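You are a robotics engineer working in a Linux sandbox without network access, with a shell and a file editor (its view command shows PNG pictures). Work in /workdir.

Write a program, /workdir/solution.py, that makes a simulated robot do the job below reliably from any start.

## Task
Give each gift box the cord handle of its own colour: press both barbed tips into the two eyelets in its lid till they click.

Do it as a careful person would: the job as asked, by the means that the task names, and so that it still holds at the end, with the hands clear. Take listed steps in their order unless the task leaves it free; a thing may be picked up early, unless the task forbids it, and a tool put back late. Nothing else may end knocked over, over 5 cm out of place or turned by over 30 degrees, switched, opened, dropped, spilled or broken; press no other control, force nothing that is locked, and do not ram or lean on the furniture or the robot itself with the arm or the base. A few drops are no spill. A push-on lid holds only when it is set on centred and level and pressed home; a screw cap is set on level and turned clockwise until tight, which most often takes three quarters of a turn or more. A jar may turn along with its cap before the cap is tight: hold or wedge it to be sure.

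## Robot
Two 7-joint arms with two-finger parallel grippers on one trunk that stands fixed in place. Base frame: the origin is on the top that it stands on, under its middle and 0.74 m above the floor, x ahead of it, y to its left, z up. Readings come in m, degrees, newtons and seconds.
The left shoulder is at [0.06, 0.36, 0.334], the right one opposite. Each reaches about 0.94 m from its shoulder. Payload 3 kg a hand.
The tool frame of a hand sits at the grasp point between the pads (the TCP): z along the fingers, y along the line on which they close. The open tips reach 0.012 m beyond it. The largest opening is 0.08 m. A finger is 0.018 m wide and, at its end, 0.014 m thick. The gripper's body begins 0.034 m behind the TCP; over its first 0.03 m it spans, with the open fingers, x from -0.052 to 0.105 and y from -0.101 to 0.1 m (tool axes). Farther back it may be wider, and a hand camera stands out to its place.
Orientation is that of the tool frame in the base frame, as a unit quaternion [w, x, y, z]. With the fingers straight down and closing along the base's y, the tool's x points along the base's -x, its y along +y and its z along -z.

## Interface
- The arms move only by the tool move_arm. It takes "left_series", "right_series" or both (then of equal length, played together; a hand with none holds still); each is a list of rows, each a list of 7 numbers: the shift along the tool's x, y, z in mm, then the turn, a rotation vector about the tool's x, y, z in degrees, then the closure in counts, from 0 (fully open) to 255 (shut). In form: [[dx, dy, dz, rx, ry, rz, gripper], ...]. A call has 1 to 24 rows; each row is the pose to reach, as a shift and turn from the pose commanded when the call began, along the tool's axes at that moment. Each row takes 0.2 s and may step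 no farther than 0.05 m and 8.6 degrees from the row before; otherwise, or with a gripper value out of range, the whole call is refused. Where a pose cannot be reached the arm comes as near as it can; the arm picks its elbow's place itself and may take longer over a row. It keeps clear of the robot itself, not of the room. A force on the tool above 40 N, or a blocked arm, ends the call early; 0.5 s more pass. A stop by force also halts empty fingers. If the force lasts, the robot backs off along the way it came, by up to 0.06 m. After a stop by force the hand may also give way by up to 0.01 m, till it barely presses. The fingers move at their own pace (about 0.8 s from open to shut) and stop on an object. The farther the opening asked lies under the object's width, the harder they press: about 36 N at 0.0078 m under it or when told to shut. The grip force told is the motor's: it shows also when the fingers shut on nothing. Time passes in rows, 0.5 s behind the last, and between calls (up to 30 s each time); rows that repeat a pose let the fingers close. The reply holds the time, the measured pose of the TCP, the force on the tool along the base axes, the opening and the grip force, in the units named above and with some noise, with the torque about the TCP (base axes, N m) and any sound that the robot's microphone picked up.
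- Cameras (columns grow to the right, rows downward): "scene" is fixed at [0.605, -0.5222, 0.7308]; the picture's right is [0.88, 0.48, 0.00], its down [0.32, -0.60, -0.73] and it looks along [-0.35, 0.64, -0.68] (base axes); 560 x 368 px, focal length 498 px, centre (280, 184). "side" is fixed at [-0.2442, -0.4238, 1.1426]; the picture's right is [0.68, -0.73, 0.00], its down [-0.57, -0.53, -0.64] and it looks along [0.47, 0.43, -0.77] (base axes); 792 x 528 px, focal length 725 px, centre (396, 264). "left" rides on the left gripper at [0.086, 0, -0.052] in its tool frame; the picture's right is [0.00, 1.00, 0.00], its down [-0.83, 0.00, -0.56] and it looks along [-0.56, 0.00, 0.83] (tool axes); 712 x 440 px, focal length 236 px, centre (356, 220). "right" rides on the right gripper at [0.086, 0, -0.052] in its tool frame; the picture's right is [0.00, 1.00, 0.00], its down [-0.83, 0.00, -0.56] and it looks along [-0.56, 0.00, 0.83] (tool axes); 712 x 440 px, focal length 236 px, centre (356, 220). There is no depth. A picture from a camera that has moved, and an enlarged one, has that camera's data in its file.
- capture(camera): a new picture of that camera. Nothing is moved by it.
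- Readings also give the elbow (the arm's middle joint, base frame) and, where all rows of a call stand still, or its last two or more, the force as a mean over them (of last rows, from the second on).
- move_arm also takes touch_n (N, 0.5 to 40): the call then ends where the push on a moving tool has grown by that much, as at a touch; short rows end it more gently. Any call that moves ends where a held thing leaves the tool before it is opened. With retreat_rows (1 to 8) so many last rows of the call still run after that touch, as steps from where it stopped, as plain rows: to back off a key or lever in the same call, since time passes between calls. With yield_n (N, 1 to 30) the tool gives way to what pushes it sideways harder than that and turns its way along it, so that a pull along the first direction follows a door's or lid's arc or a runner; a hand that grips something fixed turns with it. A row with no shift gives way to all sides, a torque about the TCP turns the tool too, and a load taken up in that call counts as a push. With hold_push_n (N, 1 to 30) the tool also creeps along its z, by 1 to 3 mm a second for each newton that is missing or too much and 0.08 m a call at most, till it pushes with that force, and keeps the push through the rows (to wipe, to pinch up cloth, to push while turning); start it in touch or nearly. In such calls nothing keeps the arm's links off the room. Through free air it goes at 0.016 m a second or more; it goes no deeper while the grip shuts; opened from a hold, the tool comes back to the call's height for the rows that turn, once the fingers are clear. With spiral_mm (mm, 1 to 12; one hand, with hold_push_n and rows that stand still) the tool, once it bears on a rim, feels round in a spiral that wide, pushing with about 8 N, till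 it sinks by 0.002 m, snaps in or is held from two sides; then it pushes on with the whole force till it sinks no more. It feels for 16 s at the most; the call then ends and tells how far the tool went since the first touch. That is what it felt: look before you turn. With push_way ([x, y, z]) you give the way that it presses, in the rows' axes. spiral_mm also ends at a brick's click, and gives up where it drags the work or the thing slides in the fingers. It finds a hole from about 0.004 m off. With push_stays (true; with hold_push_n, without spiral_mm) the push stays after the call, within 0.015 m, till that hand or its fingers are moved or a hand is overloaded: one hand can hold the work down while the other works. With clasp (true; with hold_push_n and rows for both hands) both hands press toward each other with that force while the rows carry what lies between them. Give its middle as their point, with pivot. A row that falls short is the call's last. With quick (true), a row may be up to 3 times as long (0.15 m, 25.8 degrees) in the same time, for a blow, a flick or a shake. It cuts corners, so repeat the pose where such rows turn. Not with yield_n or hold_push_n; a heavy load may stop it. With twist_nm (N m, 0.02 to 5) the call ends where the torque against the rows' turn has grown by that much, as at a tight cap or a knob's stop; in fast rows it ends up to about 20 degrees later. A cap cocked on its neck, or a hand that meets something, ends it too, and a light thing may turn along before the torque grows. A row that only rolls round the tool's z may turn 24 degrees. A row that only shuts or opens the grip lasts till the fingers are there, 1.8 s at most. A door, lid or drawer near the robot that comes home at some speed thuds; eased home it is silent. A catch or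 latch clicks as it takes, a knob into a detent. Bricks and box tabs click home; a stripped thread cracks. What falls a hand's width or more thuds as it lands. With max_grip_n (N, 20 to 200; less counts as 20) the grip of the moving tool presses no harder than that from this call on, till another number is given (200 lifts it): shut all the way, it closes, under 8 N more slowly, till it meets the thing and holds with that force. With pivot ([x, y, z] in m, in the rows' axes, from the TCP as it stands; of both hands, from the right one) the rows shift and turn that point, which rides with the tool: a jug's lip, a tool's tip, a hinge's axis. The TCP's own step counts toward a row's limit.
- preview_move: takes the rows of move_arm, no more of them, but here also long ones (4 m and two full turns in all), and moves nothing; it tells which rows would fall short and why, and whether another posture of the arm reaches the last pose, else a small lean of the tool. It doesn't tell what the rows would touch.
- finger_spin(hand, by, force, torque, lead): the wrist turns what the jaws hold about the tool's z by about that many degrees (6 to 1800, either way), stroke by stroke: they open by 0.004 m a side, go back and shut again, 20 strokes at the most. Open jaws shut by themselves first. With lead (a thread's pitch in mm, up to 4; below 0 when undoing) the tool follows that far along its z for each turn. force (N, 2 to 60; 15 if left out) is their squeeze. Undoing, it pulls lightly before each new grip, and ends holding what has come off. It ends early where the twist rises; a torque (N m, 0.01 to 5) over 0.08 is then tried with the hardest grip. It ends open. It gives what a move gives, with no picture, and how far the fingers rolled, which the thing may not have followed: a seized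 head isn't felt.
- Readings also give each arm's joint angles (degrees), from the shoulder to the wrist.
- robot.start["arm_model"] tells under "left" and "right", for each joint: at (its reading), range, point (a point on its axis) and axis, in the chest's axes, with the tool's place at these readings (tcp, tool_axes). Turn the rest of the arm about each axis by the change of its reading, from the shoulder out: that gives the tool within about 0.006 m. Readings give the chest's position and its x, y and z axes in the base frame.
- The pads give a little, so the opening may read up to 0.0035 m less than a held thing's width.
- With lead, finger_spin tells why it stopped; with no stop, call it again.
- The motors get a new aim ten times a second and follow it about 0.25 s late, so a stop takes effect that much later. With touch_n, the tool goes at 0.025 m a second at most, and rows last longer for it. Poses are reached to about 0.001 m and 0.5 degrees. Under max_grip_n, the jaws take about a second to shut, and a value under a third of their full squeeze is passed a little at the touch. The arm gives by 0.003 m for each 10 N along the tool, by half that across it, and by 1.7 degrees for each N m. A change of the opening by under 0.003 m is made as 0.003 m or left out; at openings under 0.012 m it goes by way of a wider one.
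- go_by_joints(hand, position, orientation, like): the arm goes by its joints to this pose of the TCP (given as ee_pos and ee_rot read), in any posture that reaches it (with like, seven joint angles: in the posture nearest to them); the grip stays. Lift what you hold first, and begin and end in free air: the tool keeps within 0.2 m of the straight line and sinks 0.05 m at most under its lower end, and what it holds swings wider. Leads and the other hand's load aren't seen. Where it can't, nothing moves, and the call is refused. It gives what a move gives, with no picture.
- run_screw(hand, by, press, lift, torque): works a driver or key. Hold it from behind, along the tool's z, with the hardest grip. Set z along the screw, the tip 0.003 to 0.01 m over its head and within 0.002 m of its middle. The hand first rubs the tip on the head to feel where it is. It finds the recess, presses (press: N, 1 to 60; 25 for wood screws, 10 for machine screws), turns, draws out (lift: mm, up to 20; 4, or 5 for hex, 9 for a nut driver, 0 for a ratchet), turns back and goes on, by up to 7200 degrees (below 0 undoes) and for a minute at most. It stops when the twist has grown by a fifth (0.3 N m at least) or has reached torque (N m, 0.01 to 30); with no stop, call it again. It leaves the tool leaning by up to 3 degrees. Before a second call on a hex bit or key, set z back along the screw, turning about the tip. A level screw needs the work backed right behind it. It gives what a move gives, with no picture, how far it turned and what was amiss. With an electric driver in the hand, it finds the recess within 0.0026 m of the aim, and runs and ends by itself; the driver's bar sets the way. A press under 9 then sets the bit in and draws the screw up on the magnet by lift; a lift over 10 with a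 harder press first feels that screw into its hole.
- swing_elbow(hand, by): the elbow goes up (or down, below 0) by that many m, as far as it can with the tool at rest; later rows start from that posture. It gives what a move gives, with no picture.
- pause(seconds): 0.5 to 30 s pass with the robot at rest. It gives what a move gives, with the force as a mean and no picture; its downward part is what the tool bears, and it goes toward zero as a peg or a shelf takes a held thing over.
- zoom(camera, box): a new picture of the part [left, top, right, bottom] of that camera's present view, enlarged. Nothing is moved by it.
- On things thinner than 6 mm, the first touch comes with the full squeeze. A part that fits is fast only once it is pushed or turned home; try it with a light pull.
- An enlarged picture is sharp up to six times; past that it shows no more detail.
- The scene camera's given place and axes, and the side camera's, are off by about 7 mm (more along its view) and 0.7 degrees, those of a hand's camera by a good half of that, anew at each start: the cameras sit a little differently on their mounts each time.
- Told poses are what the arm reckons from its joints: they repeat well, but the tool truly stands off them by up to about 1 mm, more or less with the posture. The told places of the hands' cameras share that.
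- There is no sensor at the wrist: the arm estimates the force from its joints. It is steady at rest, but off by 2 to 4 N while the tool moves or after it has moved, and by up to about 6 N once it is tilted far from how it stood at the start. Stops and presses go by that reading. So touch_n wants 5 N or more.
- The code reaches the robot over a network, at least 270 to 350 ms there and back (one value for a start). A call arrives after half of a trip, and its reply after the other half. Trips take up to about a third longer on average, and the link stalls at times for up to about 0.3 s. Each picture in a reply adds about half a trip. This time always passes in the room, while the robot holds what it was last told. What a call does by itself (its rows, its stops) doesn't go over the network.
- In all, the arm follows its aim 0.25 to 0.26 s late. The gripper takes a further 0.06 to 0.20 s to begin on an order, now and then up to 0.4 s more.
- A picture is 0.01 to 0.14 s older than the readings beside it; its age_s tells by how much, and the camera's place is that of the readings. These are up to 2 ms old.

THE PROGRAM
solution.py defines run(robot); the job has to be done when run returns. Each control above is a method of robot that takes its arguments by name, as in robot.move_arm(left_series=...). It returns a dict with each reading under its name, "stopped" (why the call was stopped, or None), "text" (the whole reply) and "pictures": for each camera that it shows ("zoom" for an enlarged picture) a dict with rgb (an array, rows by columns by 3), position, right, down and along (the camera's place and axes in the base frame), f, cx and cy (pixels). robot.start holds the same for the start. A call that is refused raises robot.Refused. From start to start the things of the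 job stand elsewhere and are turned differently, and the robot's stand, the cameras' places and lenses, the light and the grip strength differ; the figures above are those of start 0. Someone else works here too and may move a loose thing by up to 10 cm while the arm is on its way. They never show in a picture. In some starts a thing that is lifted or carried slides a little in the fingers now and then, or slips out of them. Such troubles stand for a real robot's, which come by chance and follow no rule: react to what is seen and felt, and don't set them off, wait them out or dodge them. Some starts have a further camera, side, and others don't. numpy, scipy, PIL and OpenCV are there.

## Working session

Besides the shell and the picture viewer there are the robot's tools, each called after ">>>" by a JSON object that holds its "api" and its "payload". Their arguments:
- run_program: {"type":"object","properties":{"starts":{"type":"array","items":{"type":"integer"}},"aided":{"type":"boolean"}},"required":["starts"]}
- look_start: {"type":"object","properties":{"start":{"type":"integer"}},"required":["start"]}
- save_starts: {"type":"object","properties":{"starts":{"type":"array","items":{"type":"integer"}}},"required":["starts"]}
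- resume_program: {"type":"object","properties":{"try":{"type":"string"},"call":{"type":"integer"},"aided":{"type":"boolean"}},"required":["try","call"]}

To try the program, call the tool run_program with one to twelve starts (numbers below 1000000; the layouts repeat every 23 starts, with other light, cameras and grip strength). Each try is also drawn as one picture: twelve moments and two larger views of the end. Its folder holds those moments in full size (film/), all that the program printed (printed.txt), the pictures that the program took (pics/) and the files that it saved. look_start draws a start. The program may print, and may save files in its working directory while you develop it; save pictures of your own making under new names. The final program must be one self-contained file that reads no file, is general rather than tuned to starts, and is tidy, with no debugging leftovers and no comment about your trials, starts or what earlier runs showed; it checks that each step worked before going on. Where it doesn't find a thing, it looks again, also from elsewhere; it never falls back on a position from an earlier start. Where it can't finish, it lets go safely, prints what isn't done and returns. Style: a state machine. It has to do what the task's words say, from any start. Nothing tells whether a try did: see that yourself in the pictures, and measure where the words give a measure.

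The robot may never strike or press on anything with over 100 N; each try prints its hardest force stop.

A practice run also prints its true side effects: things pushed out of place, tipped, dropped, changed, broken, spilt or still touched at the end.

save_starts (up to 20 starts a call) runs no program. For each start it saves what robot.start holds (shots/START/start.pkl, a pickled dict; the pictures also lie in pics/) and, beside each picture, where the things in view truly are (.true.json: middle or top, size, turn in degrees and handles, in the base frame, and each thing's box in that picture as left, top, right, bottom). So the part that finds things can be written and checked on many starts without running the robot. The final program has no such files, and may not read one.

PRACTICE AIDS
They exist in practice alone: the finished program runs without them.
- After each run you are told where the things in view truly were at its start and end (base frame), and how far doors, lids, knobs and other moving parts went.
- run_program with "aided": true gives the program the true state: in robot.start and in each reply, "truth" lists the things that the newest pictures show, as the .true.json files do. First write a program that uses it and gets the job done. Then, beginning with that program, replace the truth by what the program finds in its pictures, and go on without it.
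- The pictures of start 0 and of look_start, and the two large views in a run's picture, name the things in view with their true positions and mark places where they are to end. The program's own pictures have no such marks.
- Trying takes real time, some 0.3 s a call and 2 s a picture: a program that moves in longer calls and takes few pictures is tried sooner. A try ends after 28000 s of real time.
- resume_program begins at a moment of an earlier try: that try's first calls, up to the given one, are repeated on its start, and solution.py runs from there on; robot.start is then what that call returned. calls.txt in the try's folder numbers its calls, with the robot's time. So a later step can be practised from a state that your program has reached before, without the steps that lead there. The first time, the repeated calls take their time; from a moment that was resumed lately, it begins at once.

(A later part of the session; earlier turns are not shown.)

```bash
cd /workdir; head -c 29000 src/e_job.py
```

```text
# ---------------------------------------------------------------- the job

class Job:
    """The state machine: each state is a method that returns the next one, or None at the end."""

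    def __init__(self, robot):
        self.arms = [Arm(robot, side) for side in ("right", "left")]
        self.world = World()
        self.plan = None
        self.tip = None
        self.hold = None
        self.taken_at = None
        self.eyelet = None
        self.felt_lid = LID_Z
        self.tried = []
        self.refused = []
        self.misses = 0
        self.looks = 0
        self.reseats = 0
        self.regrips = 0
        self.creep = 0.0

    @property
    def box(self):
        return self.tip.box

    @property
    def open_boxes(self):
        return [box for box in self.world.boxes if box.empty and box.mishaps < PATIENCE]

    # Moves and looks that several states use.

    def rise(self, z):
        if self.arm.place[2] < z - 0.005:
            self.arm.follow([at_height(self.arm.pose, z)])

    def travel(self, joints, load=None):
        """Bring the working arm to a posture; tell whether it got there."""
        self.arm.parked = False
        for attempt in range(4):
            ways = routes(self.world, self.arm, self.arm.joints, joints, load)
            if not ways and load is None:
                self.rise(min(self.arm.place[2] + 0.1, 0.45))
            elif ways and all(self.arm.swing_to(stop) for stop in ways[attempt % len(ways)][1]):
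                return True
            elif not ways or self.arm.reply.get("stopped"):
                break
        return False

    def park(self):
        if not self.arm.parked:
            self.rise(0.2)
            self.arm.parked = self.travel(PARK_JOINTS)

    def work_with(self, arm):
        if arm is not self.arm:
            self.park()
            self.arm = arm

    def go_to_any(self, poses):
        """Bring the empty hand to the easiest of these poses; the earlier ones are preferred."""
        plans = rate(self.world, self.arm, [([pose], 0.3 * k, None) for k, pose in enumerate(poses)])
        plans = easiest(replace(plan, cost=plan.cost + effort(self.arm.joints, plan.joints[0])) for plan in plans)
        return any(self.travel(plan.joints[0]) for plan in plans[:2])

    def overview(self, x, y, z):
        """A view of the table from a camera place high over it, or None."""
        if self.go_to_any([pose_with(CAMERA_AT, np.array([x, y, z]), angle, -20.0) for angle in (0.0, 15.0, -15.0)]):
            return self.arm.look(np.array([x - 0.02, y, 0.0]), 0.61 * z)
        return None

    def boxes_moved(self, view):
        """Put each box where the view shows it; tell whether one was far from where it was thought to be."""
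        moved = False
        for box in self.world.boxes:
            seen = find_box(view, box.hue, self.world.chart_foot + 0.02)
            if seen is None:
                continue
            turn = wrap(2 * (seen.angle - box.angle)) / 2
            seen.angle, seen.seated = box.angle + turn, box.seated
            far = length(seen.middle - box.middle) > 0.014 or abs(turn) > 10.0
            if far and (settle_on_eyelets(view, seen, 0.014) or not box.empty):
                box.middle, box.angle, moved = seen.middle, seen.angle, True
        return moved

    def find_tip_again(self, radius):
        """Look closely where the chosen tip was; tell whether it is still about there."""
        old = self.tip
        traces = Traces(self.arm.look(old.middle, radius), self.box, self.world.boxes, old.middle, radius, radius / 110)
        guesses = [np.r_[(old.grip + (GRIP_BACK + ahead) * heading(angle))[:2], angle]
                   for ahead, angle in product((0.0, 0.006), old.angle + np.array([0.0, -22.0, 22.0]))]
        tip = max(map(traces.tip_near, guesses), key=lambda tip: tip.score)
        if tip.score < 0.7 or tip.is_apart_from(old) or abs(wrap(tip.angle - old.angle)) > 35.0:
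            return False
        self.tip = tip
        return True

    def see_hold(self):
        """How the tip sits between the fingers, or None if it isn't seen there."""
        arm = self.arm
        return fit_hold(arm.look(arm.place + arm.turn @ self.hold.middle, 0.028), arm.place, arm.turn, self.hold)

    def still_held(self):
        """Check that the tip is in the fingers, and note how it sits there now."""
        if self.arm.holds:
            self.hold = self.see_hold() or replace(self.hold, is_seen=False)
        return self.arm.holds

    def over_eyelet(self, height):
        """The pose that has the nose so high over the place that is to be tried."""
        angle, off = self.plan.poses[-3, 3], SEARCH[self.misses]
        shift = off[0] * heading(angle) + off[1] * heading(angle + 90.0) + height * UP
        return self.hold.upright(self.eyelet + shift, angle)

    def way_to_hover(self):
        """Down to over the eyelet; where there is room, by a way that leaves the slack cord lying to one side."""
        hover, across = self.over_eyelet(HOVER), heading(self.box.angle + 90.0)
        across = across * np.sign(across @ heading(hover[3]))
        for far in (0.05, 0.04, 0.03, -0.05, -0.04, -0.03) if any(self.box.seated) else ():
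            aside = hover + np.r_[far * across, 0.0, 0.0]
            way = [raised(aside, 0.05), raised(aside, -0.005), hover]
            if all(map(self.is_free, way)) and self.has_room(way, 0.004):
                return way
        return [hover]

    def is_free(self, pose):
        return np.isfinite(self.world.hand_cost(self.arm, *frames([pose]), slack=0.003)[0])

    def has_room(self, poses, slack=0.0):
        """Whether the arm, from the posture that it has now, keeps off its limits and the room on this way."""
        arm = self.arm
        return np.isfinite(rehearse(self.world, arm, arm.joints[None], np.array([[arm.pose, *poses]]), slack)[1][0])

    def set_out(self, plan, load=None):
        """Go to a plan's first pose; tell whether the rest of it can be followed from there."""
        rest = plan.poses[1:]
        return self.travel(plan.joints[0], load) and self.has_room(rest, 0.004) and self.arm.reaches(rest)

    def glide(self, poses, **options):
        """Go through the poses for as long as there is room for the arm; tell whether the last was reached."""
        return all(self.has_room([pose], 0.012) and self.arm.follow([pose], **options) for pose in poses)

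    def sight_eyelet(self, view):
        """Note where a view shows the eyelet, at the height that the lid is taken to have."""
        seen = find_eyelet(view, self.eyelet, 0.008)
        self.eyelet = self.eyelet if seen is None else seen

    def tries_at(self, tip):
        return sum(not tip.is_apart_from(plan.about) for plan in self.tried)

    def untried(self, plans):
        return [plan for plan in plans if not any(plan.is_like(old) for old in self.refused)]

    def another_way(self):
        self.refused.append(self.plan)
        self.box.tried.append(self.plan)
        return self.carry

    def mishap(self, state):
        self.box.mishaps += 1
        return state

    def set_down(self, regrip):
        """Lay the held tip on the table, or else as low as the hand can go; tell the plan that was followed."""
        world, arm, box = self.world, self.arm, self.box
        self.rise(0.13 if any(box.seated) else CARRY_Z)
        self.refused = []
        plans = plan_lay_down(world, self.arms, arm, self.hold, box, regrip)
        plans += plan_put_back(world, arm, self.taken_at, box)
        while arm.holds and len(self.refused) < 4:
            plan = next(iter(reached_from(world, arm.joints, self.untried(plans), box, 34)), None)
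            if plan is None:
                break
            if self.set_out(plan, box) and self.glide(plan.poses[1:-3], stride=0.025):
                arm.follow(plan.poses[-3:-2], touch_n=10.0)
                box.tried += [plan] if self.regrips else []
                return plan
            self.refused.append(plan)
        lower = list(takewhile(self.is_free, (at_height(arm.pose, z) for z in np.arange(arm.place[2], 0.04, -0.01))))
        if arm.holds and lower:
            arm.follow(lower[-1:], touch_n=10.0)
        return None

    # The states.

    def start(self):
        """Take both hands up and out of the way."""
        for arm in self.arms:
            arm.set_opening(OPENING)
            arm.follow([at_height(arm.pose, 0.45) - [0.06, 0, 0, 0, 0]])
        for self.arm in self.arms[::-1]:
            self.park()
        return self.find_boxes

    def find_boxes(self):
        """Find the boxes by their colours and their eyelets."""
        world = self.world
        for place in VIEWPOINTS:
            view = self.overview(*place)
            for hue in [] if view is None else vivid_hues(view):
                box = find_box(view, hue, 1.0) if all(abs(wrap(hue - box.hue)) > 25 for box in world.boxes) else None
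                if box and settle_on_eyelets(view, box, 0.016):
                    world.boxes.append(box)
            if len(world.boxes) >= USUAL_BOXES:
                break
        if not world.boxes:
            return self.finish
        world.chart_foot = max(box.corners()[:, 0].max() for box in world.boxes)
        return self.calibrate

    def calibrate(self):
        """Find how each hand's camera sits on its mount, from views of the eyelets."""
        for arm in self.arms:
            self.work_with(arm)
            for _ in range(3):
                view = self.overview(*VIEWPOINTS[0])
                if view is None:
                    continue
                self.boxes_moved(view)
                views, middle = [view], np.mean([box.middle for box in self.world.boxes], 0)
                for far, angle, tilt in CALIBRATION_VIEWS:
                    if self.go_to_any([looking_at(middle, far + more, angle + turn, tilt)
                                       for more, turn in product((0.0, 0.04), (0.0, 10.0, -10.0))]):
                        views.append(arm.look())
                mount = fit_mount(views, np.array([box.eyelet(which) for box in self.world.boxes for which in (0, 1)]))
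                if mount is not None:
                    arm.mount = mount
                    break
        return self.survey

    def survey(self):
        """See where the boxes stand and the loose tips lie now."""
        world = self.world
        if not self.open_boxes:
            return self.finish
        world.tips = []
        for place in VIEWPOINTS:
            view = self.overview(*place)
            if view is None:
                continue
            self.boxes_moved(view)
            for box in world.boxes:
                settle_on_eyelets(view, box, 0.012)
                traces = Traces(view, box, world.boxes, np.array([0.1, 0.0, 0.0]), 0.55, 0.0015)
                known = [tip for tip in world.tips if tip.box is box]
                tips = [tip for tip in traces.tips() if tip.front[0] < world.chart_foot + 0.02
                        and all(tip.is_apart_from(other) for other in known)]
                world.tips += sorted(tips, key=self.tries_at)[:len(box.empty) - len(known)]
                if not known:
                    world.cords[box] = traces.places
            if all(any(tip.box is box for tip in world.tips) for box in self.open_boxes):
                break
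        return self.choose

    def choose(self):
        """Pick a tip, a hand and a way to take it; a handle that is half in comes first, a troublesome one last."""
        world, plans = self.world, []
        for box in self.open_boxes:
            tips = [tip for tip in world.tips if tip.box is box]
            plans += plan_handle(world, self.arms, box, tips) if tips else []
        costs = {tip: crowding(world, tip) - 4.0 * any(tip.box.seated) + 2.0 * max(tip.box.mishaps - 5, 0)
                 for tip in world.tips}
        for plan in plans:
            plan.cost += costs[plan.about] + 0.2 * (plan.arm is not self.arm)
            plan.cost += sum(0.5 + 3.0 * plan.is_like(old) for old in self.tried if not plan.about.is_apart_from(old.about))
        if plans:
            self.plan = easiest(plans)[0]
            self.tip = self.plan.about
            return self.approach
        for box in self.open_boxes:
            box.mishaps += PATIENCE // 2
        self.work_with(self.arms[self.arm is self.arms[0]])
        return self.survey

    def approach(self):
        """Come down over the tip, checking on the way that it and the boxes are where they were."""
        plan, arm, first = self.plan, self.plan.arm, self.tip
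        self.work_with(arm)
        self.tried.append(plan)
        self.regrips, self.creep = 0, 0.0
        if not (self.set_out(plan) and arm.follow(plan.poses[1:2])):
            return self.mishap(self.choose)
        if self.boxes_moved(arm.look()) or not self.find_tip_again(0.09):
            return self.mishap(self.survey)

        def grasp():
            return grasp_pose(self.tip, plan.poses[3, 3] + wrap(self.tip.angle - first.angle), plan.poses[3, 4])

        if not (self.is_free(grasp()) and self.glide([raised(grasp(), 0.035)]) and self.find_tip_again(0.05)):
            return self.mishap(self.let_go)
        arm.follow([raised(grasp(), 0.02), grasp()], touch_n=12.0)
        return self.grasp if length(arm.place - grasp()[:3]) < 0.005 else self.mishap(self.let_go)

    def grasp(self):
        """Shut the fingers on the sleeve and lift it; a tip that they have to turn into line takes a second squeeze."""
        arm = self.arm
        is_askew = abs(wrap(2 * (arm.pose[3] - self.tip.angle))) / 2 > 6.0
        for width in (0.008, CAGE, 0.0) if is_askew else (0.0,):
            arm.grip(width)
        if not arm.holds:
            return self.mishap(self.let_go)
        self.hold, self.taken_at, self.refused = Hold.of(self.tip, arm.place, arm.turn), arm.pose, []
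        self.rise(0.05)
        if not self.still_held():
            return self.mishap(self.let_go)
        self.creep += 0.6 * (self.hold.stick_out - BARB_LENGTH - GRIP_BACK)
        return self.carry

    def carry(self):
        """Take the tip toward an eyelet, if it sits well in the fingers and there is a way."""
        world, arm, box = self.world, self.arm, self.box
        if arm.holds:
            self.rise(0.13 if any(box.seated) else CARRY_Z)
        if not self.still_held():
            return self.mishap(self.let_go)
        if box.mishaps >= PATIENCE or len(self.refused) > 3 or not (self.hold.is_seen or box.mishaps > 5):
            return self.put_away
        if not self.hold.is_fit_to_press:
            return self.lay_down
        plans = plan_press(world, arm, self.hold, box, lay_outs(world, self.arms, box))
        plans = reached_from(world, arm.joints, self.untried(plans), box, 10)
        if least_cost(plans) > (100.0 if self.regrips else 14.0):
            return self.lay_down
        self.plan, self.misses, self.looks, self.reseats = plans[0], 0, 0, 0
        return self.locate_eyelet if self.set_out(self.plan, box) else self.another_way()

    def locate_eyelet(self):
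        """Measure the eyelet with this hand's own camera on the way down, and bring the barb over it."""
        arm, box, which = self.arm, self.box, self.plan.about
        if not self.still_held():
            return self.mishap(self.let_go)
        if self.boxes_moved(arm.look()) or not self.hold.is_fit_to_press:
            return self.mishap(self.carry)
        way = list(self.plan.poses[1:-3])
        while way and not arm.sees(box.eyelet(which)):
            if not self.glide([way.pop(0)], stride=0.025):
                return self.another_way()
        view = arm.look(box.middle, 0.06)
        settle_on_eyelets(view, box, 0.012)
        self.eyelet = box.eyelet(which)
        self.sight_eyelet(view)
        return self.line_up if self.glide(way + self.way_to_hover(), stride=0.025) else self.another_way()

    def line_up(self):
        """From close by, correct the eyelet's place across the line of sight."""
        arm = self.arm
        if not self.still_held():
            return self.mishap(self.let_go)
        seen, side = find_eyelet(arm.look(self.eyelet, 0.02), self.eyelet, 0.004), arm.turn[:, 1] * LEVEL
        if seen is not None and abs(side @ (seen - self.eyelet)) < 0.0017:
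            self.eyelet = self.eyelet + side * (side @ (seen - self.eyelet))
        if not self.hold.is_seen:
            return self.another_way()
        return self.brush if any(self.box.seated) and self.hold.is_fit_to_press else self.aim

    def brush(self):
        """Circle the barb round the eyelet just over the lid, so that no slack cord is left under the sleeve."""
        low = self.over_eyelet(0.0015)
        ring = [low + np.r_[0.01 * heading(low[3] + angle), 0.0, 0.0] for angle in range(-180, 211, 30)]
        way = [raised(low, 0.006), low, *filter(self.is_free, ring), raised(low, 0.003)]
        if self.is_free(low) and self.has_room(way, 0.008):
            self.arm.follow(way, stride=0.012)
        return self.aim if self.still_held() else self.mishap(self.let_go)

    def aim(self):
        """Set the barb upright just over the eyelet, anew for as long as it shifts in the fingers."""
        for _ in range(4):
            before, seat = self.hold, self.over_eyelet(-BARB_LENGTH)
            if not (before.is_fit_to_press and self.is_free(seat)):
                return self.mishap(self.carry)
            if not (self.has_room([seat], 0.008) and self.arm.follow([self.over_eyelet(AIM_HEIGHT)], stride=0.012)):
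                break
            if not self.still_held():
                return self.mishap(self.let_go)
            if self.hold.is_like(before):
                return self.press
        return self.another_way()

    def press(self):
        """Push down in short steps till the barb clicks.

        The arm's give tells how hard it bears. The lid stops the barb dead; in the eyelet it sinks on under the load.
        """
        arm = self.arm
        top, at_rest = arm.place[2], arm.read("wrist_force")
        height = top + (arm.turn @ self.hold.nose)[2] - self.eyelet[2]
        asked, gone, give, sunk, inside = 0.0, 0.0, 0.0, 0.0, False
        for step in (0.006, *[0.002] * 3, *[0.003] * 6):
            free = arm.nudge(SIDE_GIVE * (arm.read("wrist_force") - at_rest) * LEVEL * inside - step * UP)
            advance = top - arm.place[2] - gone
            sunk += advance * (give > 0.001)
            asked, gone, give = asked + step, gone + advance, give + step - advance
            inside = gone - height > (0.001 if sunk > 0.0008 else 0.0055)
            if "snap" in arm.reply["text"]:
                arm.nudge(-0.0025 * UP)
                arm.nudge(max(asked + 0.0015 - (top - arm.place[2]), 0.0) * UP)
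                self.box.seated[self.plan.about], self.box.tried = True, []
                return self.let_go
            has_slid = gone - height > 0.015 or arm.place[2] - finger_drop(arm.pose[4]) < self.eyelet[2] + 0.002
            if not free or has_slid or give > (0.0075 + 0.001 * self.reseats if inside else 0.0034):
                break
        if inside and give > 0.002 and self.reseats < 3 and arm.holds:
            arm.nudge((give - 0.001) * free * UP)
            return self.reseat
        arm.nudge((asked + max(AIM_HEIGHT - height, 0.0)) * UP)
        self.misses += 1
        self.felt_lid = self.eyelet[2] + height - gone
        if inside or self.misses == len(SEARCH) or abs(self.felt_lid - LID_Z) > 0.0055:
            return self.mishap(self.put_away)
        is_news = not self.looks or abs(self.felt_lid - self.eyelet[2]) > 0.0012
        return self.look_again if is_news and self.looks < 3 else self.aim

    def look_again(self):
        """After a miss, measure the eyelet anew from straight above, at the height where the lid was felt."""
        self.eyelet, self.misses, self.looks = np.r_[self.eyelet[:2], self.felt_lid], 0, self.looks + 1
        if self.glide([self.over_eyelet(0.07)], stride=0.02):
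            self.sight_eyelet(self.arm.look(self.eyelet, 0.03))
        return self.line_up if self.glide(self.way_to_hover(), stride=0.02) else self.another_way()

    def reseat(self):
        """With the barb part way in, let the tip stand free, and take hold of it as it stands."""
        arm = self.arm
        self.reseats += 1
        arm.grip(CAGE)
        standing = self.see_hold()
        if standing is not None:
            self.eyelet = self.eyelet + arm.turn[:, 1] * LEVEL * (standing.nose[1] - self.hold.nose[1])
        self.hold.nose = self.hold.nose - max(self.hold.stick_out - BARB_LENGTH - GRIP_BACK, 0.0) * self.hold.axis
        arm.follow([self.over_eyelet(-0.007)], stride=0.012)
        arm.grip(0.0)
        return self.press if arm.holds else self.mishap(self.let_go)

    def lay_down(self):
        """Lay the tip flat where the fingers can take a better hold of it."""
        self.plan = self.set_down(regrip=self.regrips < 3)
        return self.mishap(self.regrip if self.plan and self.plan.about and self.arm.holds else self.let_go)

    def put_away(self):
        """Lay the tip flat in order to look at everything anew."""
        self.set_down(regrip=False)
        return self.mishap(self.let_go)

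    def regrip(self):
        """With the tip lying between them, open the fingers a little and lean them toward its barb.

        A tip that its cord holds askew creeps forward under the squeeze, so it is taken nearer to its barb.
        """
        arm, take = self.arm, self.plan.poses[-2]
        self.tip, self.regrips = self.plan.about, self.regrips + 1
        arm.grip(CAGE)
        arm.follow([raised(take, 0.002)], touch_n=12.0)
        self.find_tip_again(0.03)
        ahead = np.clip(self.creep + abs(wrap(self.tip.angle - self.plan.about.angle)) / 8000, -0.002, 0.007)
        better = grasp_pose(self.tip, *take[3:]) + np.r_[ahead * heading(self.tip.angle), 0.0, 0.0]
        take = better if self.is_free(better) else take
        arm.follow([take], touch_n=12.0)
        return self.grasp if length(arm.place - take[:3]) < 0.005 else self.let_go

    def let_go(self):
        """Open the fingers and draw the hand back along them, then up."""
        arm = self.arm
        arm.grip(OPENING)
        if arm.place[2] < 0.12 and self.is_free(backed_off(arm.pose)):
            arm.follow([backed_off(arm.pose)], stride=0.015)
        self.rise(0.2)
        return self.survey

    def recover(self):
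        """After a step that broke off: put down what is held and look at everything anew."""
        if not self.world.boxes:
            return self.find_boxes
        return self.put_away if self.arm.holds else self.let_go

    def finish(self):
        """Take the hands out of the way."""
        for self.arm in (self.arm, *self.arms):
            self.park()
        return None

    def report(self):
        if not self.world.boxes:
            print("Not done: no gift box was found.")
        for box in self.world.boxes:
            if box.empty:
                print(f"Not done: {len(box.empty)} of 2 tips aren't in the box at {box.middle[:2].round(2)}.")


def run(robot):
    job = Job(robot)
    state, fallbacks = job.start, [job.finish, job.let_go] + [job.recover] * MOST_FAULTS
    while state:
        try:
            state = state()
        except Exception as fault:
            print(f"The step {state.__name__} broke off: {fault}")
            state = fallbacks.pop() if fallbacks else None
    job.report()
```

```bash
cd /workdir; ls; ls -d */ | head -30; cat lg.sh; cat dev/dbg.py; cat dev/rp.py; cat dev/mkres.py; cat dev/ed.py
```

```text
build.sh
dev
lg.sh
montage.py
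mp.py
pics
runs
shots
solution.py
src
start0
dev/
pics/
runs/
shots/
src/
start0/
#!/bin/bash
# lg.sh run from to : condensed log between call numbers
awk -v a=${2:-0} -v b=${3:-99999} '{ if (match($0,/#[0-9]+/)) n=substr($0,RSTART+1,RLENGTH-1)+0; if (n>=a && n<=b) print }' /workdir/runs/$1/log.txt | grep -vE "zoom|capture|cpu|is in reach" | sed 's/ n[0-9]* \[[^]]*\]//; s/like \[[^]]*\]//; s/  */ /g' | cut -c1-${4:-170}


# ---- development wrapper
import pickle, time, traceback
np.set_printoptions(precision=4, suppress=True, linewidth=220)
TIME_OUT = 1800
MORE_STATES = ()
def hook(spy, cur, log, seq): pass
class Spy:
    def __init__(s, robot, log):
        s.r, s.log, s.start, s.Refused, s.n, s.t, s.truth = robot, log, robot.start, robot.Refused, 0, 0.0, robot.start.get('truth')
        s.known = {}
    def __getattr__(s, name):
        def call(**k):
            s.n += 1
            try: r = getattr(s.r, name)(**k)
            except s.Refused as e:
                s.log(f'    #{s.n} {name} REFUSED {str(e)[:200]}'); raise
            s.t = r.get('time_s', s.t); s.truth = r.get('truth', s.truth)
            side = k.get('hand') or k.get('camera') or ('left' if 'left_series' in k else 'right')
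            o = f'    #{s.n} {s.t:.1f} {name} {side[0]}'
            if name == 'preview_move': o += ' ' + r['text'][:200].replace('\n', ' ')
            elif name in ('move_arm', 'go_by_joints'):
                if name == 'move_arm': o += ' n%d %s' % (len(k[side + '_series']), np.round(k[side + '_series'][-1], 1))
                else: o += ' like %s' % np.round(k['like'])
                o += ' -> %s F %s w %.4f q %s' % (np.array(r[side + '_ee_pos']), np.array(r[side + '_wrist_force']), r[side + '_gripper_width'], np.round(r[side + '_joint angles']))
                if r['stopped']: o += ' STOPPED ' + str(r['stopped'])
            o += ''.join(' <' + l + '>' for l in r.get('text', '').split('\n') if 'heard' in l)
            s.log(o)
            for t in r.get('truth') or []:
                if 'gift' in t['name']:
                    c = np.r_[t['centre'], t['yaw'] / 1000]; old = s.known.get(t['name'])
                    if old is not None and np.abs(c - old).max() > 0.0025: s.log(f'    TRUTH moved {t["name"]} {old} -> {c}')
                    if old is None or np.abs(c - old).max() > 0.0025: s.known[t['name']] = c
            return r
        return call
SHORT = dict(survey='S', choose='c', approach='a', grasp='g', carry='C', locate_eyelet='l', line_up='u', aim='m', reseat='X', put_away='A', press='P', lay_down='L', regrip='R', let_go='o ', finish='F', start='', find_boxes='', calibrate='', recover='!', look_again='k', brush='b')
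SHORT.update({k: '[' + k + ']' for k in MORE_STATES})
real_run = run
def run(robot):
    import functools
    f = open('log.txt', 'w')
    def log(x): f.write(x + '\n'); f.flush()
    spy = Spy(robot, log); seq = []; shots = []; worlds = {}; cur = {}
    look = Arm.look
    def spy_look(arm, *a):
        job = cur['job']; v = look(arm, *a); p = dict(v.picture); p['rgb'] = cv2.imencode('.png', p['rgb'])[1]
        shots.append(dict(n=spy.n, state=seq[-1], side=arm.side, pic=p, mount=arm.mount, place=arm.place, turn=arm.turn, args=a, truth=spy.truth,
                          hold=job.hold and (job.hold.nose, job.hold.slant), hue=job.tip and job.box.hue, width=float(arm.read('gripper_width')),
                          boxes=[(b.hue, b.middle, b.angle, list(b.seated)) for b in job.world.boxes], foot=job.world.chart_foot))
        return v
    Arm.look = spy_look
    fh = fit_hold
    def spy_fit(view, place, turn, hold, *a):
        h = fh(view, place, turn, hold, *a); log('    hold %s %.1f -> %s' % (hold.nose * 1000, hold.slant, h and '%s %.1f y%.1f' % (h.nose * 1000, h.slant, h.yaw))); return h
    globals()['fit_hold'] = spy_fit
    fta = Job.find_tip_again
    def spy_again(job, *a):
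        o = job.tip; ok = fta(job, *a); t = job.tip; d = 1000 * (t.grip - o.grip)
        log('    tip %s -> ' % o.front + ('along %.1f side %.1f turn %.0f s%.2f' % (d @ heading(o.angle), d @ heading(o.angle + 90), wrap(t.angle - o.angle), t.score) if ok else 'not found'))
        return ok
    Job.find_tip_again = spy_again
    def wrapped(name, method):
        @functools.wraps(method)
        def state(job):
            cur['job'] = job; cur['state'] = name
            t0 = time.process_time(); log(f'{name} @{spy.t:.1f} #{spy.n}'); seq.append(name)
            W = job.world
            if name in ('choose', 'carry', 'lay_down', 'put_away') + MORE_STATES:
                ix = W.boxes.index
                worlds[spy.n, name] = dict(boxes=[(b.hue, b.middle, b.angle, list(b.seated), b.mishaps) for b in W.boxes], foot=W.chart_foot,
                    tips=[(ix(t.box), t.front, t.angle, t.score, t.covered) for t in W.tips], cords={ix(b): c for b, c in W.cords.items()},
                    hold=job.hold and (job.hold.nose, job.hold.slant), box=job.tip and ix(job.box), side=job.arm.side, joints=job.arm.joints, mounts=[a.mount for a in job.arms])
            try: nxt = method(job)
            except Exception:
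                log(traceback.format_exc()); print(traceback.format_exc()[-500:]); raise
            if name in ('survey', 'find_boxes', 'locate_eyelet', 'line_up'): log('  boxes ' + '; '.join('%d %s %.1f %s m%d' % (b.hue, b.middle[:2], b.angle, np.array(b.seated, int), b.mishaps) for b in W.boxes))
            if name in ('locate_eyelet', 'line_up', 'look_again', 'reseat', 'press') and job.eyelet is not None: log('  eyelet %s felt %.4f' % (job.eyelet, job.felt_lid))
            if name == 'survey': log('  tips ' + '; '.join('%d %s %.0f s%.2f c%d' % (t.box.hue, t.front.round(3), t.angle, t.score, t.covered) for t in W.tips))
            if name == 'calibrate': log('  mounts ' + ' '.join(str(a.mount * 1000) for a in job.arms))
            if name in ('choose', 'carry', 'lay_down') and job.plan and job.tip: log('  plan %s hue %d cost %.1f first %s last %s about %s' % (job.plan.arm.side, job.box.hue, job.plan.cost, job.plan.poses[0].round(3), job.plan.poses[-1].round(3), job.plan.about if isinstance(job.plan.about, int) else ''))
            log('  cpu %.1f' % (time.process_time() - t0))
            if spy.t > TIME_OUT: log('TIME OUT'); return None
            return nxt
        return state
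    for name in SHORT: setattr(Job, name, wrapped(name, getattr(Job, name)))
    hook(spy, cur, log, seq)
    real_run(spy)
    pickle.dump(shots, open('shots.pkl', 'wb'))
    pickle.dump((worlds, {k: v for k, v in robot.start.items() if k != 'truth'}), open('worlds.pkl', 'wb'))
    print('%.0f s' % spy.t, ''.join(SHORT.get(x, x) for x in seq), [sum(b.seated) for b in cur['job'].world.boxes])
import sys,time,pickle
for f in('a_head','b_view','c_arm','d_world'): exec(open(f'/workdir/src/{f}.py').read())
np.set_printoptions(precision=3,suppress=True,linewidth=200)
def make(w,start):
    W=World(); W.boxes=[Box(*b) for b in w['boxes']]; W.chart_foot=w['foot']
    W.tips=[Tip(W.boxes[t[0]],*t[1:]) for t in w['tips']]; W.cords={W.boxes[k]:c for k,c in w['cords'].items()}
    class R: pass
    R.start=start
    return W,[Arm(R,x) for x in('right','left')]
def replay(run,n,name='choose'):
    ws,start=pickle.load(open(f'/workdir/runs/{run}/worlds.pkl','rb'))
    return (*make(ws[n,name],start),ws[n,name])
import sys,pickle,base64,zlib,re,numpy as np
# mkres.py stop_after_surveys run:n:state ... -> /tmp/res.py, which restores the job's state at these moments
cases={}
for a in sys.argv[2:]:
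    run,n,state=a.split(':'); ws,start=pickle.load(open(f'/workdir/runs/{run}/worlds.pkl','rb')); w=ws[int(n),state]
    t=float(re.search(r'^%s @([\d.]+) #%s$'%(state,n),open(f'/workdir/runs/{run}/log.txt').read(),re.M)[1])
    small={k:start[k] for k in('arm_model','chest position')}; small['lens']={s:(start['pictures'][s]['f'],start['pictures'][s]['rgb'].shape) for s in('left','right')}
    cases[a]=(t,state,w,small)
    rows=[l.split() for l in open(f'/workdir/runs/{run}/calls.txt')]
    print(a,'-> call',[r[0] for r in rows if len(r)>1 and r[0].isdigit() and abs(float(r[1])-t)<0.06][:1],'+',[r[0]+r[3] for r in rows if len(r)>1 and r[0].isdigit() and t<float(r[1])<t+1])
open('/tmp/res.py','w').write('''
import base64, zlib
CASES = pickle.loads(zlib.decompress(base64.b64decode(%r)))
STOP_AFTER = %s
def hook(spy, cur, log, seq):
    now = spy.start
    name, (t, state, w, small) = min(CASES.items(), key=lambda c: np.abs(np.array(now[c[1][2]['side'] + '_joint angles']) - c[1][2]['joints']).max())
    print('case', name); spy.n = int(name.split(':')[1])
    spy.start = {**now, **small, 'pictures': {s: dict(f=f, rgb=np.zeros(shape, np.uint8)) for s, (f, shape) in small['lens'].items()}}
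    def start(job):
        W = job.world; W.boxes = [Box(*b) for b in w['boxes']]; W.chart_foot = w['foot']
        W.tips = [Tip(W.boxes[t[0]], *t[1:]) for t in w['tips']]; W.cords = {W.boxes[k]: c for k, c in w['cords'].items()}
        for arm, m in zip(job.arms, w['mounts']): arm.mount, arm.parked = m, arm.side != w['side']; arm.set_opening(OPENING)
        job.arm = job.arms[w['side'] == 'left']; cur['job'] = job
        if state != 'choose':
            job.arm.set_opening(0.0); job.hold = Hold(*w['hold']); job.tip = Tip(W.boxes[w['box']], np.zeros(3), 0.0); job.taken_at = at_height(job.arm.pose, 0.016)
        return getattr(job, state)
    Job.start = start
    survey = Job.survey
    def last(job):
        if not job.open_boxes: seq.append('survey'); job.overview(*VIEWPOINTS[0]); return None
        nxt = survey(job)
        return nxt if seq.count('survey') < STOP_AFTER else None
    last.__name__ = 'survey'; Job.survey = last
''' % (base64.b64encode(zlib.compress(pickle.dumps(cases))).decode(), sys.argv[1]))
A,B,C,D,J=['/workdir/src/'+x+'.py' for x in('a_head','b_view','c_arm','d_world','e_job')]
def sub(f,a,b,c=1):
    s=open(f).read(); assert s.count(a)>=1,(f,a); open(f,'w').write(s.replace(a,b,c))
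def fn(f,start,end,new):
    """replace from the line that starts with start up to (not including) end"""
    s=open(f).read(); i=s.index(start); j=len(s) if end is None else s.index(end,i+1); open(f,'w').write(s[:i]+new+s[j:])
```

```bash
cd /workdir; cat src/b_view.py
```

```text
# ---------------------------------------------------------------- pictures

class View:
    """A picture with its camera; the mount is the camera's shift and turn from its told place."""

    def __init__(self, picture, mount):
        self.picture = picture
        self.rgb = picture["rgb"]
        self.focal, self.middle = picture["f"], np.array([picture["cx"], picture["cy"]])
        told = np.array([picture["right"], picture["down"], picture["along"]]).T
        self.origin = picture["position"] + told @ mount[:3]
        self.axes = told @ Rotation.from_rotvec(mount[3:]).as_matrix()

    def pixels(self, points):
        """Array coordinates (column, row) of points."""
        seen = (points - self.origin) @ self.axes
        return self.middle - 0.5 + self.focal * seen[..., :2] / np.maximum(seen[..., 2:], 1e-3)

    def rays(self, pixels):
        flat = (pixels + 0.5 - self.middle) / self.focal
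        return unit(np.concatenate([flat, np.ones_like(flat[..., :1])], -1) @ self.axes.T)

    def on_level(self, pixels, z):
        rays = self.rays(np.asarray(pixels, float))
        return self.origin + rays * ((z - self.origin[2]) / np.minimum(rays[..., 2:], -1e-3))

    def shows(self, points):
        """Whether all these points are in the picture and are seen well from above."""
        pixels, steep = self.pixels(points), unit(self.origin - points)[..., 2] > 0.4
        return bool(steep.all() and (pixels > 0).all() and (pixels < self.rgb.shape[1::-1]).all())

    def sample(self, points):
        """The colours seen at a grid of points; black where the picture doesn't reach."""
        where = self.pixels(points).astype(np.float32)
        return cv2.remap(self.rgb, where[..., 0], where[..., 1], cv2.INTER_LINEAR)


class Flat:
    """What a view shows of a level square, redrawn as seen from straight above."""

    def __init__(self, view, middle, reach, step):
        ticks = np.arange(-reach, reach + step / 2, step)
        self.step = step
        self.points = middle + np.stack([*np.meshgrid(ticks, ticks, indexing="ij"), np.zeros((len(ticks),) * 2)], -1)
        self.rgb = view.sample(self.points).astype(np.float32)

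    def cells(self, points):
        return (points - self.points[0, 0])[..., :2] / self.step

    def at(self, layer, points):
        return map_coordinates(layer, np.moveaxis(self.cells(points), -1, 0), order=1)

    def disc(self, radius):
        size = int(radius / self.step)
        return (np.hypot(*np.mgrid[-size:size + 1, -size:size + 1]) <= radius / self.step).astype(np.uint8)

    def blur(self, layer, sigma):
        return cv2.GaussianBlur(layer.astype(np.float32), (0, 0), sigma / self.step)

    def outline(self, points):
        """The cells inside the convex hull of points."""
        hull = cv2.convexHull(np.round(16 * self.cells(points)[:, ::-1]).clip(-1e6, 1e6).astype(np.int32))
        return cv2.fillConvexPoly(np.zeros(self.rgb.shape[:2], np.uint8), hull, 1, shift=4) > 0

    def joins(self, mask, one, other):
        """Whether two points lie on the same piece of a mask."""
        pieces = cv2.connectedComponents(mask.astype(np.uint8))[1]
        rows, columns = self.cells(np.array([one, other])).astype(int).clip(0, len(pieces) - 1).T
        return len(set(pieces[rows, columns])) == 1

    def blobs(self, mask, radius):
        """The mask's parts that are thick enough to hold a disc."""
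        count, labels = cv2.connectedComponents(cv2.morphologyEx(mask.astype(np.uint8), cv2.MORPH_OPEN,
                                                                 self.disc(radius)))
        return [labels == label for label in range(1, count)]


def colour_plane(rgb):
    """Each colour as a complex number: its angle is the hue and its size the saturation."""
    rgb = rgb.astype(np.float32)
    return rgb @ np.exp(2j * np.pi / 3 * np.arange(3)).astype(np.complex64) / (rgb.max(-1) + 10)


def tint(rgb, hue):
    """How much each colour is of this hue, from 0 to 1."""
    colour = colour_plane(rgb) * np.complex64(np.exp(-1j * np.radians(hue)))
    return np.clip((colour.real - 1.1 * np.abs(colour.imag)) / 0.4, 0.0, 1.0)


def vivid_hues(view):
    """The hues of the strongly coloured things in a view."""
    colour = colour_plane(cv2.blur(view.rgb, (3, 3)))
    counts = np.histogram(np.angle(colour[np.abs(colour) > 0.4], deg=True), 360, (-180, 180))[0]
    counts = gaussian_filter1d(counts.astype(float), 5.0, mode="wrap")
    tallest = np.max([np.roll(counts, shift) for shift in range(-25, 26)], 0)
    return np.flatnonzero((counts == tallest) & (counts > 0.03 * counts.max())) - 179.5


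def polish(score, start, steps):
    """The nearby arguments that give the highest score, and that score."""
    simplex = np.vstack([np.zeros(len(steps)), np.eye(len(steps))])
    best = minimize(lambda change: -score(start + change * steps), simplex[0], method="Nelder-Mead",
                    options={"initial_simplex": simplex, "xatol": 0.03, "fatol": 1e-3})
    return start + best.x * steps, -best.fun


def find_eyelet(view, near, reach):
    """The middle of the pale or dark dot on a lid within reach of a place, or None."""
    flat = Flat(view, near, reach + 0.009, 0.0004)
    chroma = flat.blur(flat.rgb.max(-1) - flat.rgb.min(-1), 0.0005)
    lid = np.median(chroma)
    if lid < 15:
        return None
    lack = np.clip(1 - chroma / lid, 0.0, 1.0)
    dot = flat.disc(0.8 * EYELET_RADIUS)
    round_it = heading(np.arange(0.0, 360.0, 30.0)) * 0.007
    inside = cv2.filter2D(lack, -1, dot / dot.sum())
    within = np.linalg.norm(flat.points - near, axis=-1) < reach
    places = flat.points[within]
    contrast = inside[within] - np.sort(flat.at(lack, places[:, None] + round_it), 1)[:, -2]
    if contrast.max() < 0.2:
        return None
    middle = places[contrast.argmax()]
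    level = 0.4 * flat.at(inside, middle[None])[0]
    for _ in range(3):
        weight = np.clip(lack - level, 0.0, level) * (np.linalg.norm(flat.points - middle, axis=-1) < 0.0058)
        middle = np.average(flat.points.reshape(-1, 3), 0, weight.ravel() + 1e-9)
    return middle


def find_box(view, hue, farthest):
    """The box of this hue by its outline, no farther ahead than given, or None."""
    flat = Flat(view, np.array([0.35, 0.0, LID_Z]), 0.52, 0.004)
    found = []
    for blob in flat.blobs(tint(flat.rgb, hue) > 0.5, 0.016):
        if not 0.6 < blob.sum() * flat.step ** 2 / LID_AREA < 3.5:
            continue
        middle = flat.points[blob].mean(0)
        if middle[0] > farthest or not view.shows(middle):
            continue
        near = Flat(view, middle, 0.13, 0.0015)
        parts = near.blobs(tint(near.rgb, hue) > 0.5, 0.004)
        if not parts:
            continue
        shape = max(parts, key=np.sum)

        def match(values):
            corners = Box(hue, np.r_[values[:2], LID_Z], values[2]).corners()
            lid, whole = near.outline(corners[1::2]), near.outline(view.on_level(view.pixels(corners), LID_Z))
            return ((shape & lid).sum() - (shape & ~whole).sum()) * near.step ** 2 / LID_AREA

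        first = max((np.r_[middle[:2], angle] for angle in range(0, 180, 15)), key=match)
        found.append(polish(match, first, np.array([0.008, 0.008, 8.0])))
    values, score = max(found, key=lambda fit: fit[1], default=(np.zeros(3), 0.0))
    box = Box(hue, np.r_[values[:2], LID_Z], values[2])
    return box if score > 0.87 and view.shows(box.corners()[1::2]) else None


def settle_on_eyelets(view, box, reach=0.008):
    """Move a box onto those of its empty eyelets that the view shows, and tell how many they are."""
    seen = {which: find_eyelet(view, box.eyelet(which), reach) for which in (0, 1) if not box.seated[which]}
    seen = {which: place for which, place in seen.items() if place is not None}
    if len(seen) == 2:
        if abs(np.linalg.norm(seen[1] - seen[0]) - EYELET_GAP) > 0.004:
            return 0
        box.angle = bearing(seen[1] - seen[0])
    if seen:
        box.middle = box.middle + np.mean([place - box.eyelet(which) for which, place in seen.items()], 0)
    return len(seen)


def patch(along, across):
    return np.array(list(product(along, across))) / 1000


SLEEVE_SPOTS = patch(np.arange(-18.5, 0, 3.4), (-4.5, -1.5, 1.5, 4.5))
BESIDE_SPOTS = patch(np.arange(-17.0, 0, 3.0), (-8.5, 8.5))
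AHEAD_SPOTS = patch((1.5, 4.0), (-4.5, -1.5, 1.5, 4.5))
BARB_SPOTS = patch((3.0, 5.0, 7.0, 9.0), (-1.0, 1.0))
BESIDE_BARB_SPOTS = patch((4.0, 8.0), (-7.0, 7.0))
CORD_SPOTS = patch((-25.0, -28.0), (0.0,))


class Traces:
    """What a view shows of one box's handle in a square of the table."""

    def __init__(self, view, box, boxes, middle, reach, step):
        self.box, self.boxes = box, boxes
        self.flat = flat = Flat(view, np.r_[middle[:2], SLEEVE_RADIUS], reach, step)
        self.colour = colour = tint(flat.rgb, box.hue)
        glare = flat.rgb.max(-1) > 210
        colour[glare] = cv2.morphologyEx(colour, cv2.MORPH_CLOSE, flat.disc(0.005))[glare]
        for other in boxes:
            hidden = flat.outline(view.on_level(view.pixels(other.corners()), SLEEVE_RADIUS))
            colour[cv2.dilate(hidden.astype(np.uint8), flat.disc(0.003)) > 0] = 0.0
        for blob in flat.blobs(colour > 0.5, 0.012):
            colour[cv2.dilate(blob.astype(np.uint8), flat.disc(0.006)) > 0] = 0.0
        self.soft, self.light = flat.blur(colour, 0.0007), flat.blur(np.log(flat.rgb.min(-1) + 10), 0.0007)

    @property
    def places(self):
        """The places that the handle covers."""
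        return self.flat.points[self.colour > 0.35]

    def marks(self, values):
        """For sleeves' fronts and headings: the colour on, beside and ahead of each, the barb and the cord."""
        axes = np.stack([heading(values[..., 2]), heading(values[..., 2] + 90.0)], -2)

        def mean(layer, spots):
            return self.flat.at(layer, values[..., None, :] * LEVEL + spots @ axes).mean(-1)

        barb = np.clip(mean(self.light, BARB_SPOTS) - mean(self.light, BESIDE_BARB_SPOTS), -0.3, 0.6)
        return np.stack([mean(self.soft, SLEEVE_SPOTS), mean(self.soft, BESIDE_SPOTS), mean(self.soft, AHEAD_SPOTS),
                         barb, mean(self.soft, CORD_SPOTS)], -1)

    def match(self, values):
        return self.marks(values) @ (1.0, -0.6, -0.45, 0.4, 0.1)

    def tip_near(self, values):
        values, score = polish(self.match, values, np.array([0.002, 0.002, 8.0]))
        return Tip(self.box, np.r_[values[:2], SLEEVE_RADIUS], wrap(values[2]), score)

    def tips(self):
        """The tips that lie flat, the clearest first."""
        flat, found, tips = self.flat, [], []
        for blob in flat.blobs(self.colour > 0.5, 0.004):
            places = flat.points[blob][:, :2]
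            order = places[np.argsort(places @ np.linalg.eigh(np.cov(places.T))[1][:, 1])]
            for part in np.array_split(order, int(np.clip(len(order) * flat.step ** 2 / 0.00016, 1, 6))):
                guesses = np.vstack([np.c_[part + 0.011 * heading(angle)[:2], np.full(len(part), angle)]
                                     for angle in range(0, 360, 15)])
                found.append(self.tip_near(guesses[self.match(guesses).argmax()]))
        for tip in sorted(found, key=lambda tip: -tip.score):
            sleeve, _, _, barb, _ = self.marks(np.r_[tip.front[:2], tip.angle])
            if tip.score > 0.72 and sleeve > 0.58 and barb > 0.1 and all(map(tip.is_apart_from, tips)):
                tips.append(tip)
        if len(tips) > 1:
            any_colour = np.max([tint(flat.rgb, other.hue) for other in self.boxes], 0)
            ends = tips[0].middle, tips[1].middle
            covered = flat.joins(any_colour > 0.15, *ends) and not flat.joins(self.colour > 0.15, *ends)
            tips[0].covered = tips[1].covered = covered
        return tips


def fit_mount(views, eyelets):
    """The camera's shift and turn that make these views agree on the eyelets, or None if they show too few."""
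    sightings = []
    for view in views:
        seen = {k: find_eyelet(view, eyelet, 0.018) for k, eyelet in enumerate(eyelets)}
        seen = {k: view.pixels(place) for k, place in seen.items() if place is not None}
        if seen:
            sightings.append((view.picture, list(seen), np.array(list(seen.values()))))
    if len(sightings) < 4:
        return None

    def misses(values):
        mount, places = values[:6], values[6:].reshape(-1, 2)
        parts = [(View(picture, mount).on_level(pixels, LID_Z)[:, :2] - places[which]).ravel() / 0.0003
                 for picture, which, pixels in sightings]
        return np.concatenate(parts + [mount / np.repeat([0.004, 0.008], 3), (places - eyelets[:, :2]).ravel() / 0.02])

    values = np.r_[np.zeros(6), eyelets[:, :2].ravel()]
    for scale in (10.0, 1.0):
        fit = least_squares(misses, values, loss="cauchy", f_scale=scale, x_scale=0.001)
        values = fit.x
    return values[:6] if np.median(np.abs(fit.fun)) < 2.0 else None


def tip_edges():
    """Points on the edges of an eight-sided tip that points along x, from its nose.

    Each row has the place, the edge's direction, the normals of the faces that meet
    there, and whether the edge is on the round barb and so shows only as an outline.
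    """
    def corner(ring, angle):
        back, radius = TIP_PROFILE[ring]
        return np.r_[-back, radius / np.cos(np.pi / 8) * heading(angle)[:2]]

    def normal(ring, angle):
        back, wider = TIP_PROFILE[ring + 1] - TIP_PROFILE[ring]
        return np.r_[wider, back * heading(angle)[:2]]

    edges = []
    for ring, angle in product(range(1, len(TIP_PROFILE) - 1), np.arange(0.0, 360.0, 45.0)):
        start, face = corner(ring, angle + 22.5), normal(ring, angle)
        edges.append((start, corner(ring, angle - 22.5), face, normal(ring - 1, angle), False))
        if TIP_PROFILE[ring + 1, 0] > TIP_PROFILE[ring, 0]:
            edges.append((start, corner(ring + 1, angle + 22.5), face, normal(ring, angle + 45.0),
                          TIP_PROFILE[ring, 0] < BARB_LENGTH))
    rows = []
    for start, end, *rest in edges:
        count = int(np.linalg.norm(end - start) / 0.0016) + 1
        rows += [np.hstack([start + (end - start) * (k + 0.5) / count, unit(end - start), *rest]) for k in range(count)]
    return np.array(rows)


TIP_EDGES = tip_edges()


class Edges:
    """Which way a view's edges run, with faint and strong ones made alike."""

    def __init__(self, view, blur):
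        smooth = cv2.GaussianBlur(np.sqrt(view.rgb.astype(np.float32) + 4), (0, 0), blur)
        down, right = np.gradient(smooth, axis=(0, 1))
        twice = ((right + 1j * down) ** 2).sum(-1)
        size = np.sqrt(np.abs(twice)).astype(np.float32)
        twice /= (size + 1e-6) * (cv2.dilate(size, np.ones((2 * int(2 * blur) + 1,) * 2, np.uint8)) + 0.08 / blur)
        self.view, self.layer = view, np.dstack([twice.real, twice.imag]).astype(np.float32)

    def match(self, noses, axes):
        """How well a tip with each of these noses and axes fits the edges, from 0 to 1."""
        place, way, one, other = np.split(TIP_EDGES[:, :12], 4, axis=1)
        eye = (self.view.origin - noses)[:, None] @ axes - place
        one, other = (eye * one).sum(-1) > 0, (eye * other).sum(-1) > 0
        seen = np.where(TIP_EDGES[:, 12] > 0, one ^ other, one | other)
        pixels, further = (self.view.pixels(noses[:, None] + points @ axes.transpose(0, 2, 1))
                           for points in (place, place + 1e-4 * way))
        angle = 2 * np.arctan2(*np.moveaxis(further - pixels, -1, 0)[::-1])
        found = cv2.remap(self.layer, pixels.astype(np.float32), None, cv2.INTER_LINEAR)
        across = -found[..., 0] * np.cos(angle) - found[..., 1] * np.sin(angle)
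        return (seen * np.maximum(across, 0.0)).sum(1) / seen.sum(1)


def fit_tip(view, tips_at, ticks):
    """The values at which a tip fits a view best, and how well; the search starts from a grid of ticks.

    tips_at gives the noses and the axes for rows of values.
    """
    steps = np.array([row[1] - row[0] for row in ticks])
    moves = np.array([move for move in product((-1, 0, 1), repeat=len(ticks)) if np.abs(move).sum() <= 2])
    values = np.array(list(product(*ticks)), float)
    edges = Edges(view, 3.0)
    scores = np.concatenate([edges.match(*tips_at(part)) for part in np.array_split(values, len(values) // 400 + 1)])
    for blur, share, rounds, kept in ((3.0, 0.45, 3, 12), (1.8, 0.22, 4, 6), (1.2, 0.09, 6, 3)):
        edges, values = Edges(view, blur), values[np.argsort(-scores)[:kept]]
        for _ in range(rounds):
            near = values[:, None] + share * steps * moves
            scores = edges.match(*tips_at(near.reshape(-1, len(ticks)))).reshape(near.shape[:2])
            values, scores = near[np.arange(len(near)), scores.argmax(1)], scores.max(1)
    return values[scores.argmax()], scores.max()


def rolled(along, side, roll):
    """Axes of tips with these directions, rolled about them."""
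    cos, sin = np.moveaxis(heading(roll)[..., :2, None], -2, 0)
    third = np.cross(along, side)
    return np.stack([along, cos * side + sin * third, cos * third - sin * side], -1)


def fit_hold(view, place, turn, hold):
    """How the tip sits in the fingers by the hand's own view, or None if it isn't seen there.

    Its distance and slant are the least sure, so they are changed only where that fits clearly better.
    """
    ray = unit(hold.middle - CAMERA_AT)
    shifts = np.array([np.cross(ray, SIDE), SIDE, ray]) / 1000

    def tips_at(values):
        roll, across, side, yaw, farther, slant = np.pad(values, ((0, 0), (0, 6 - values.shape[1]))).T
        along = unit(heading(hold.slant + slant)[:, [0, 2, 1]] + np.radians(yaw)[:, None] * SIDE)
        noses = hold.middle + np.c_[across, side, farther] @ shifts + TIP_LENGTH / 2 * along
        return place + noses @ turn.T, turn @ rolled(along, unit(SIDE - along * along[:, 1:2]), roll)

    ticks = [(0, 22.5), np.arange(-10, 10.1, 0.625), np.arange(-2.25, 2.3, 0.75), (-4, 0, 4)]
    values, score = fit_tip(view, tips_at, ticks)
    if score < 0.52:
        others, other_score = fit_tip(view, tips_at, ticks + [(-6, 0, 6), np.arange(-24, 25, 12)])
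        if other_score > max(score + 0.07, 0.41):
            values, score = others, other_score
    if score < (0.31 if abs(values[1]) < 3.0 else 0.37):
        return None
    nose, axes = (part[0] for part in tips_at(values[None]))
    return Hold((nose - place) @ turn, bearing((axes[:, 0] @ turn)[::2]), values[3])
```

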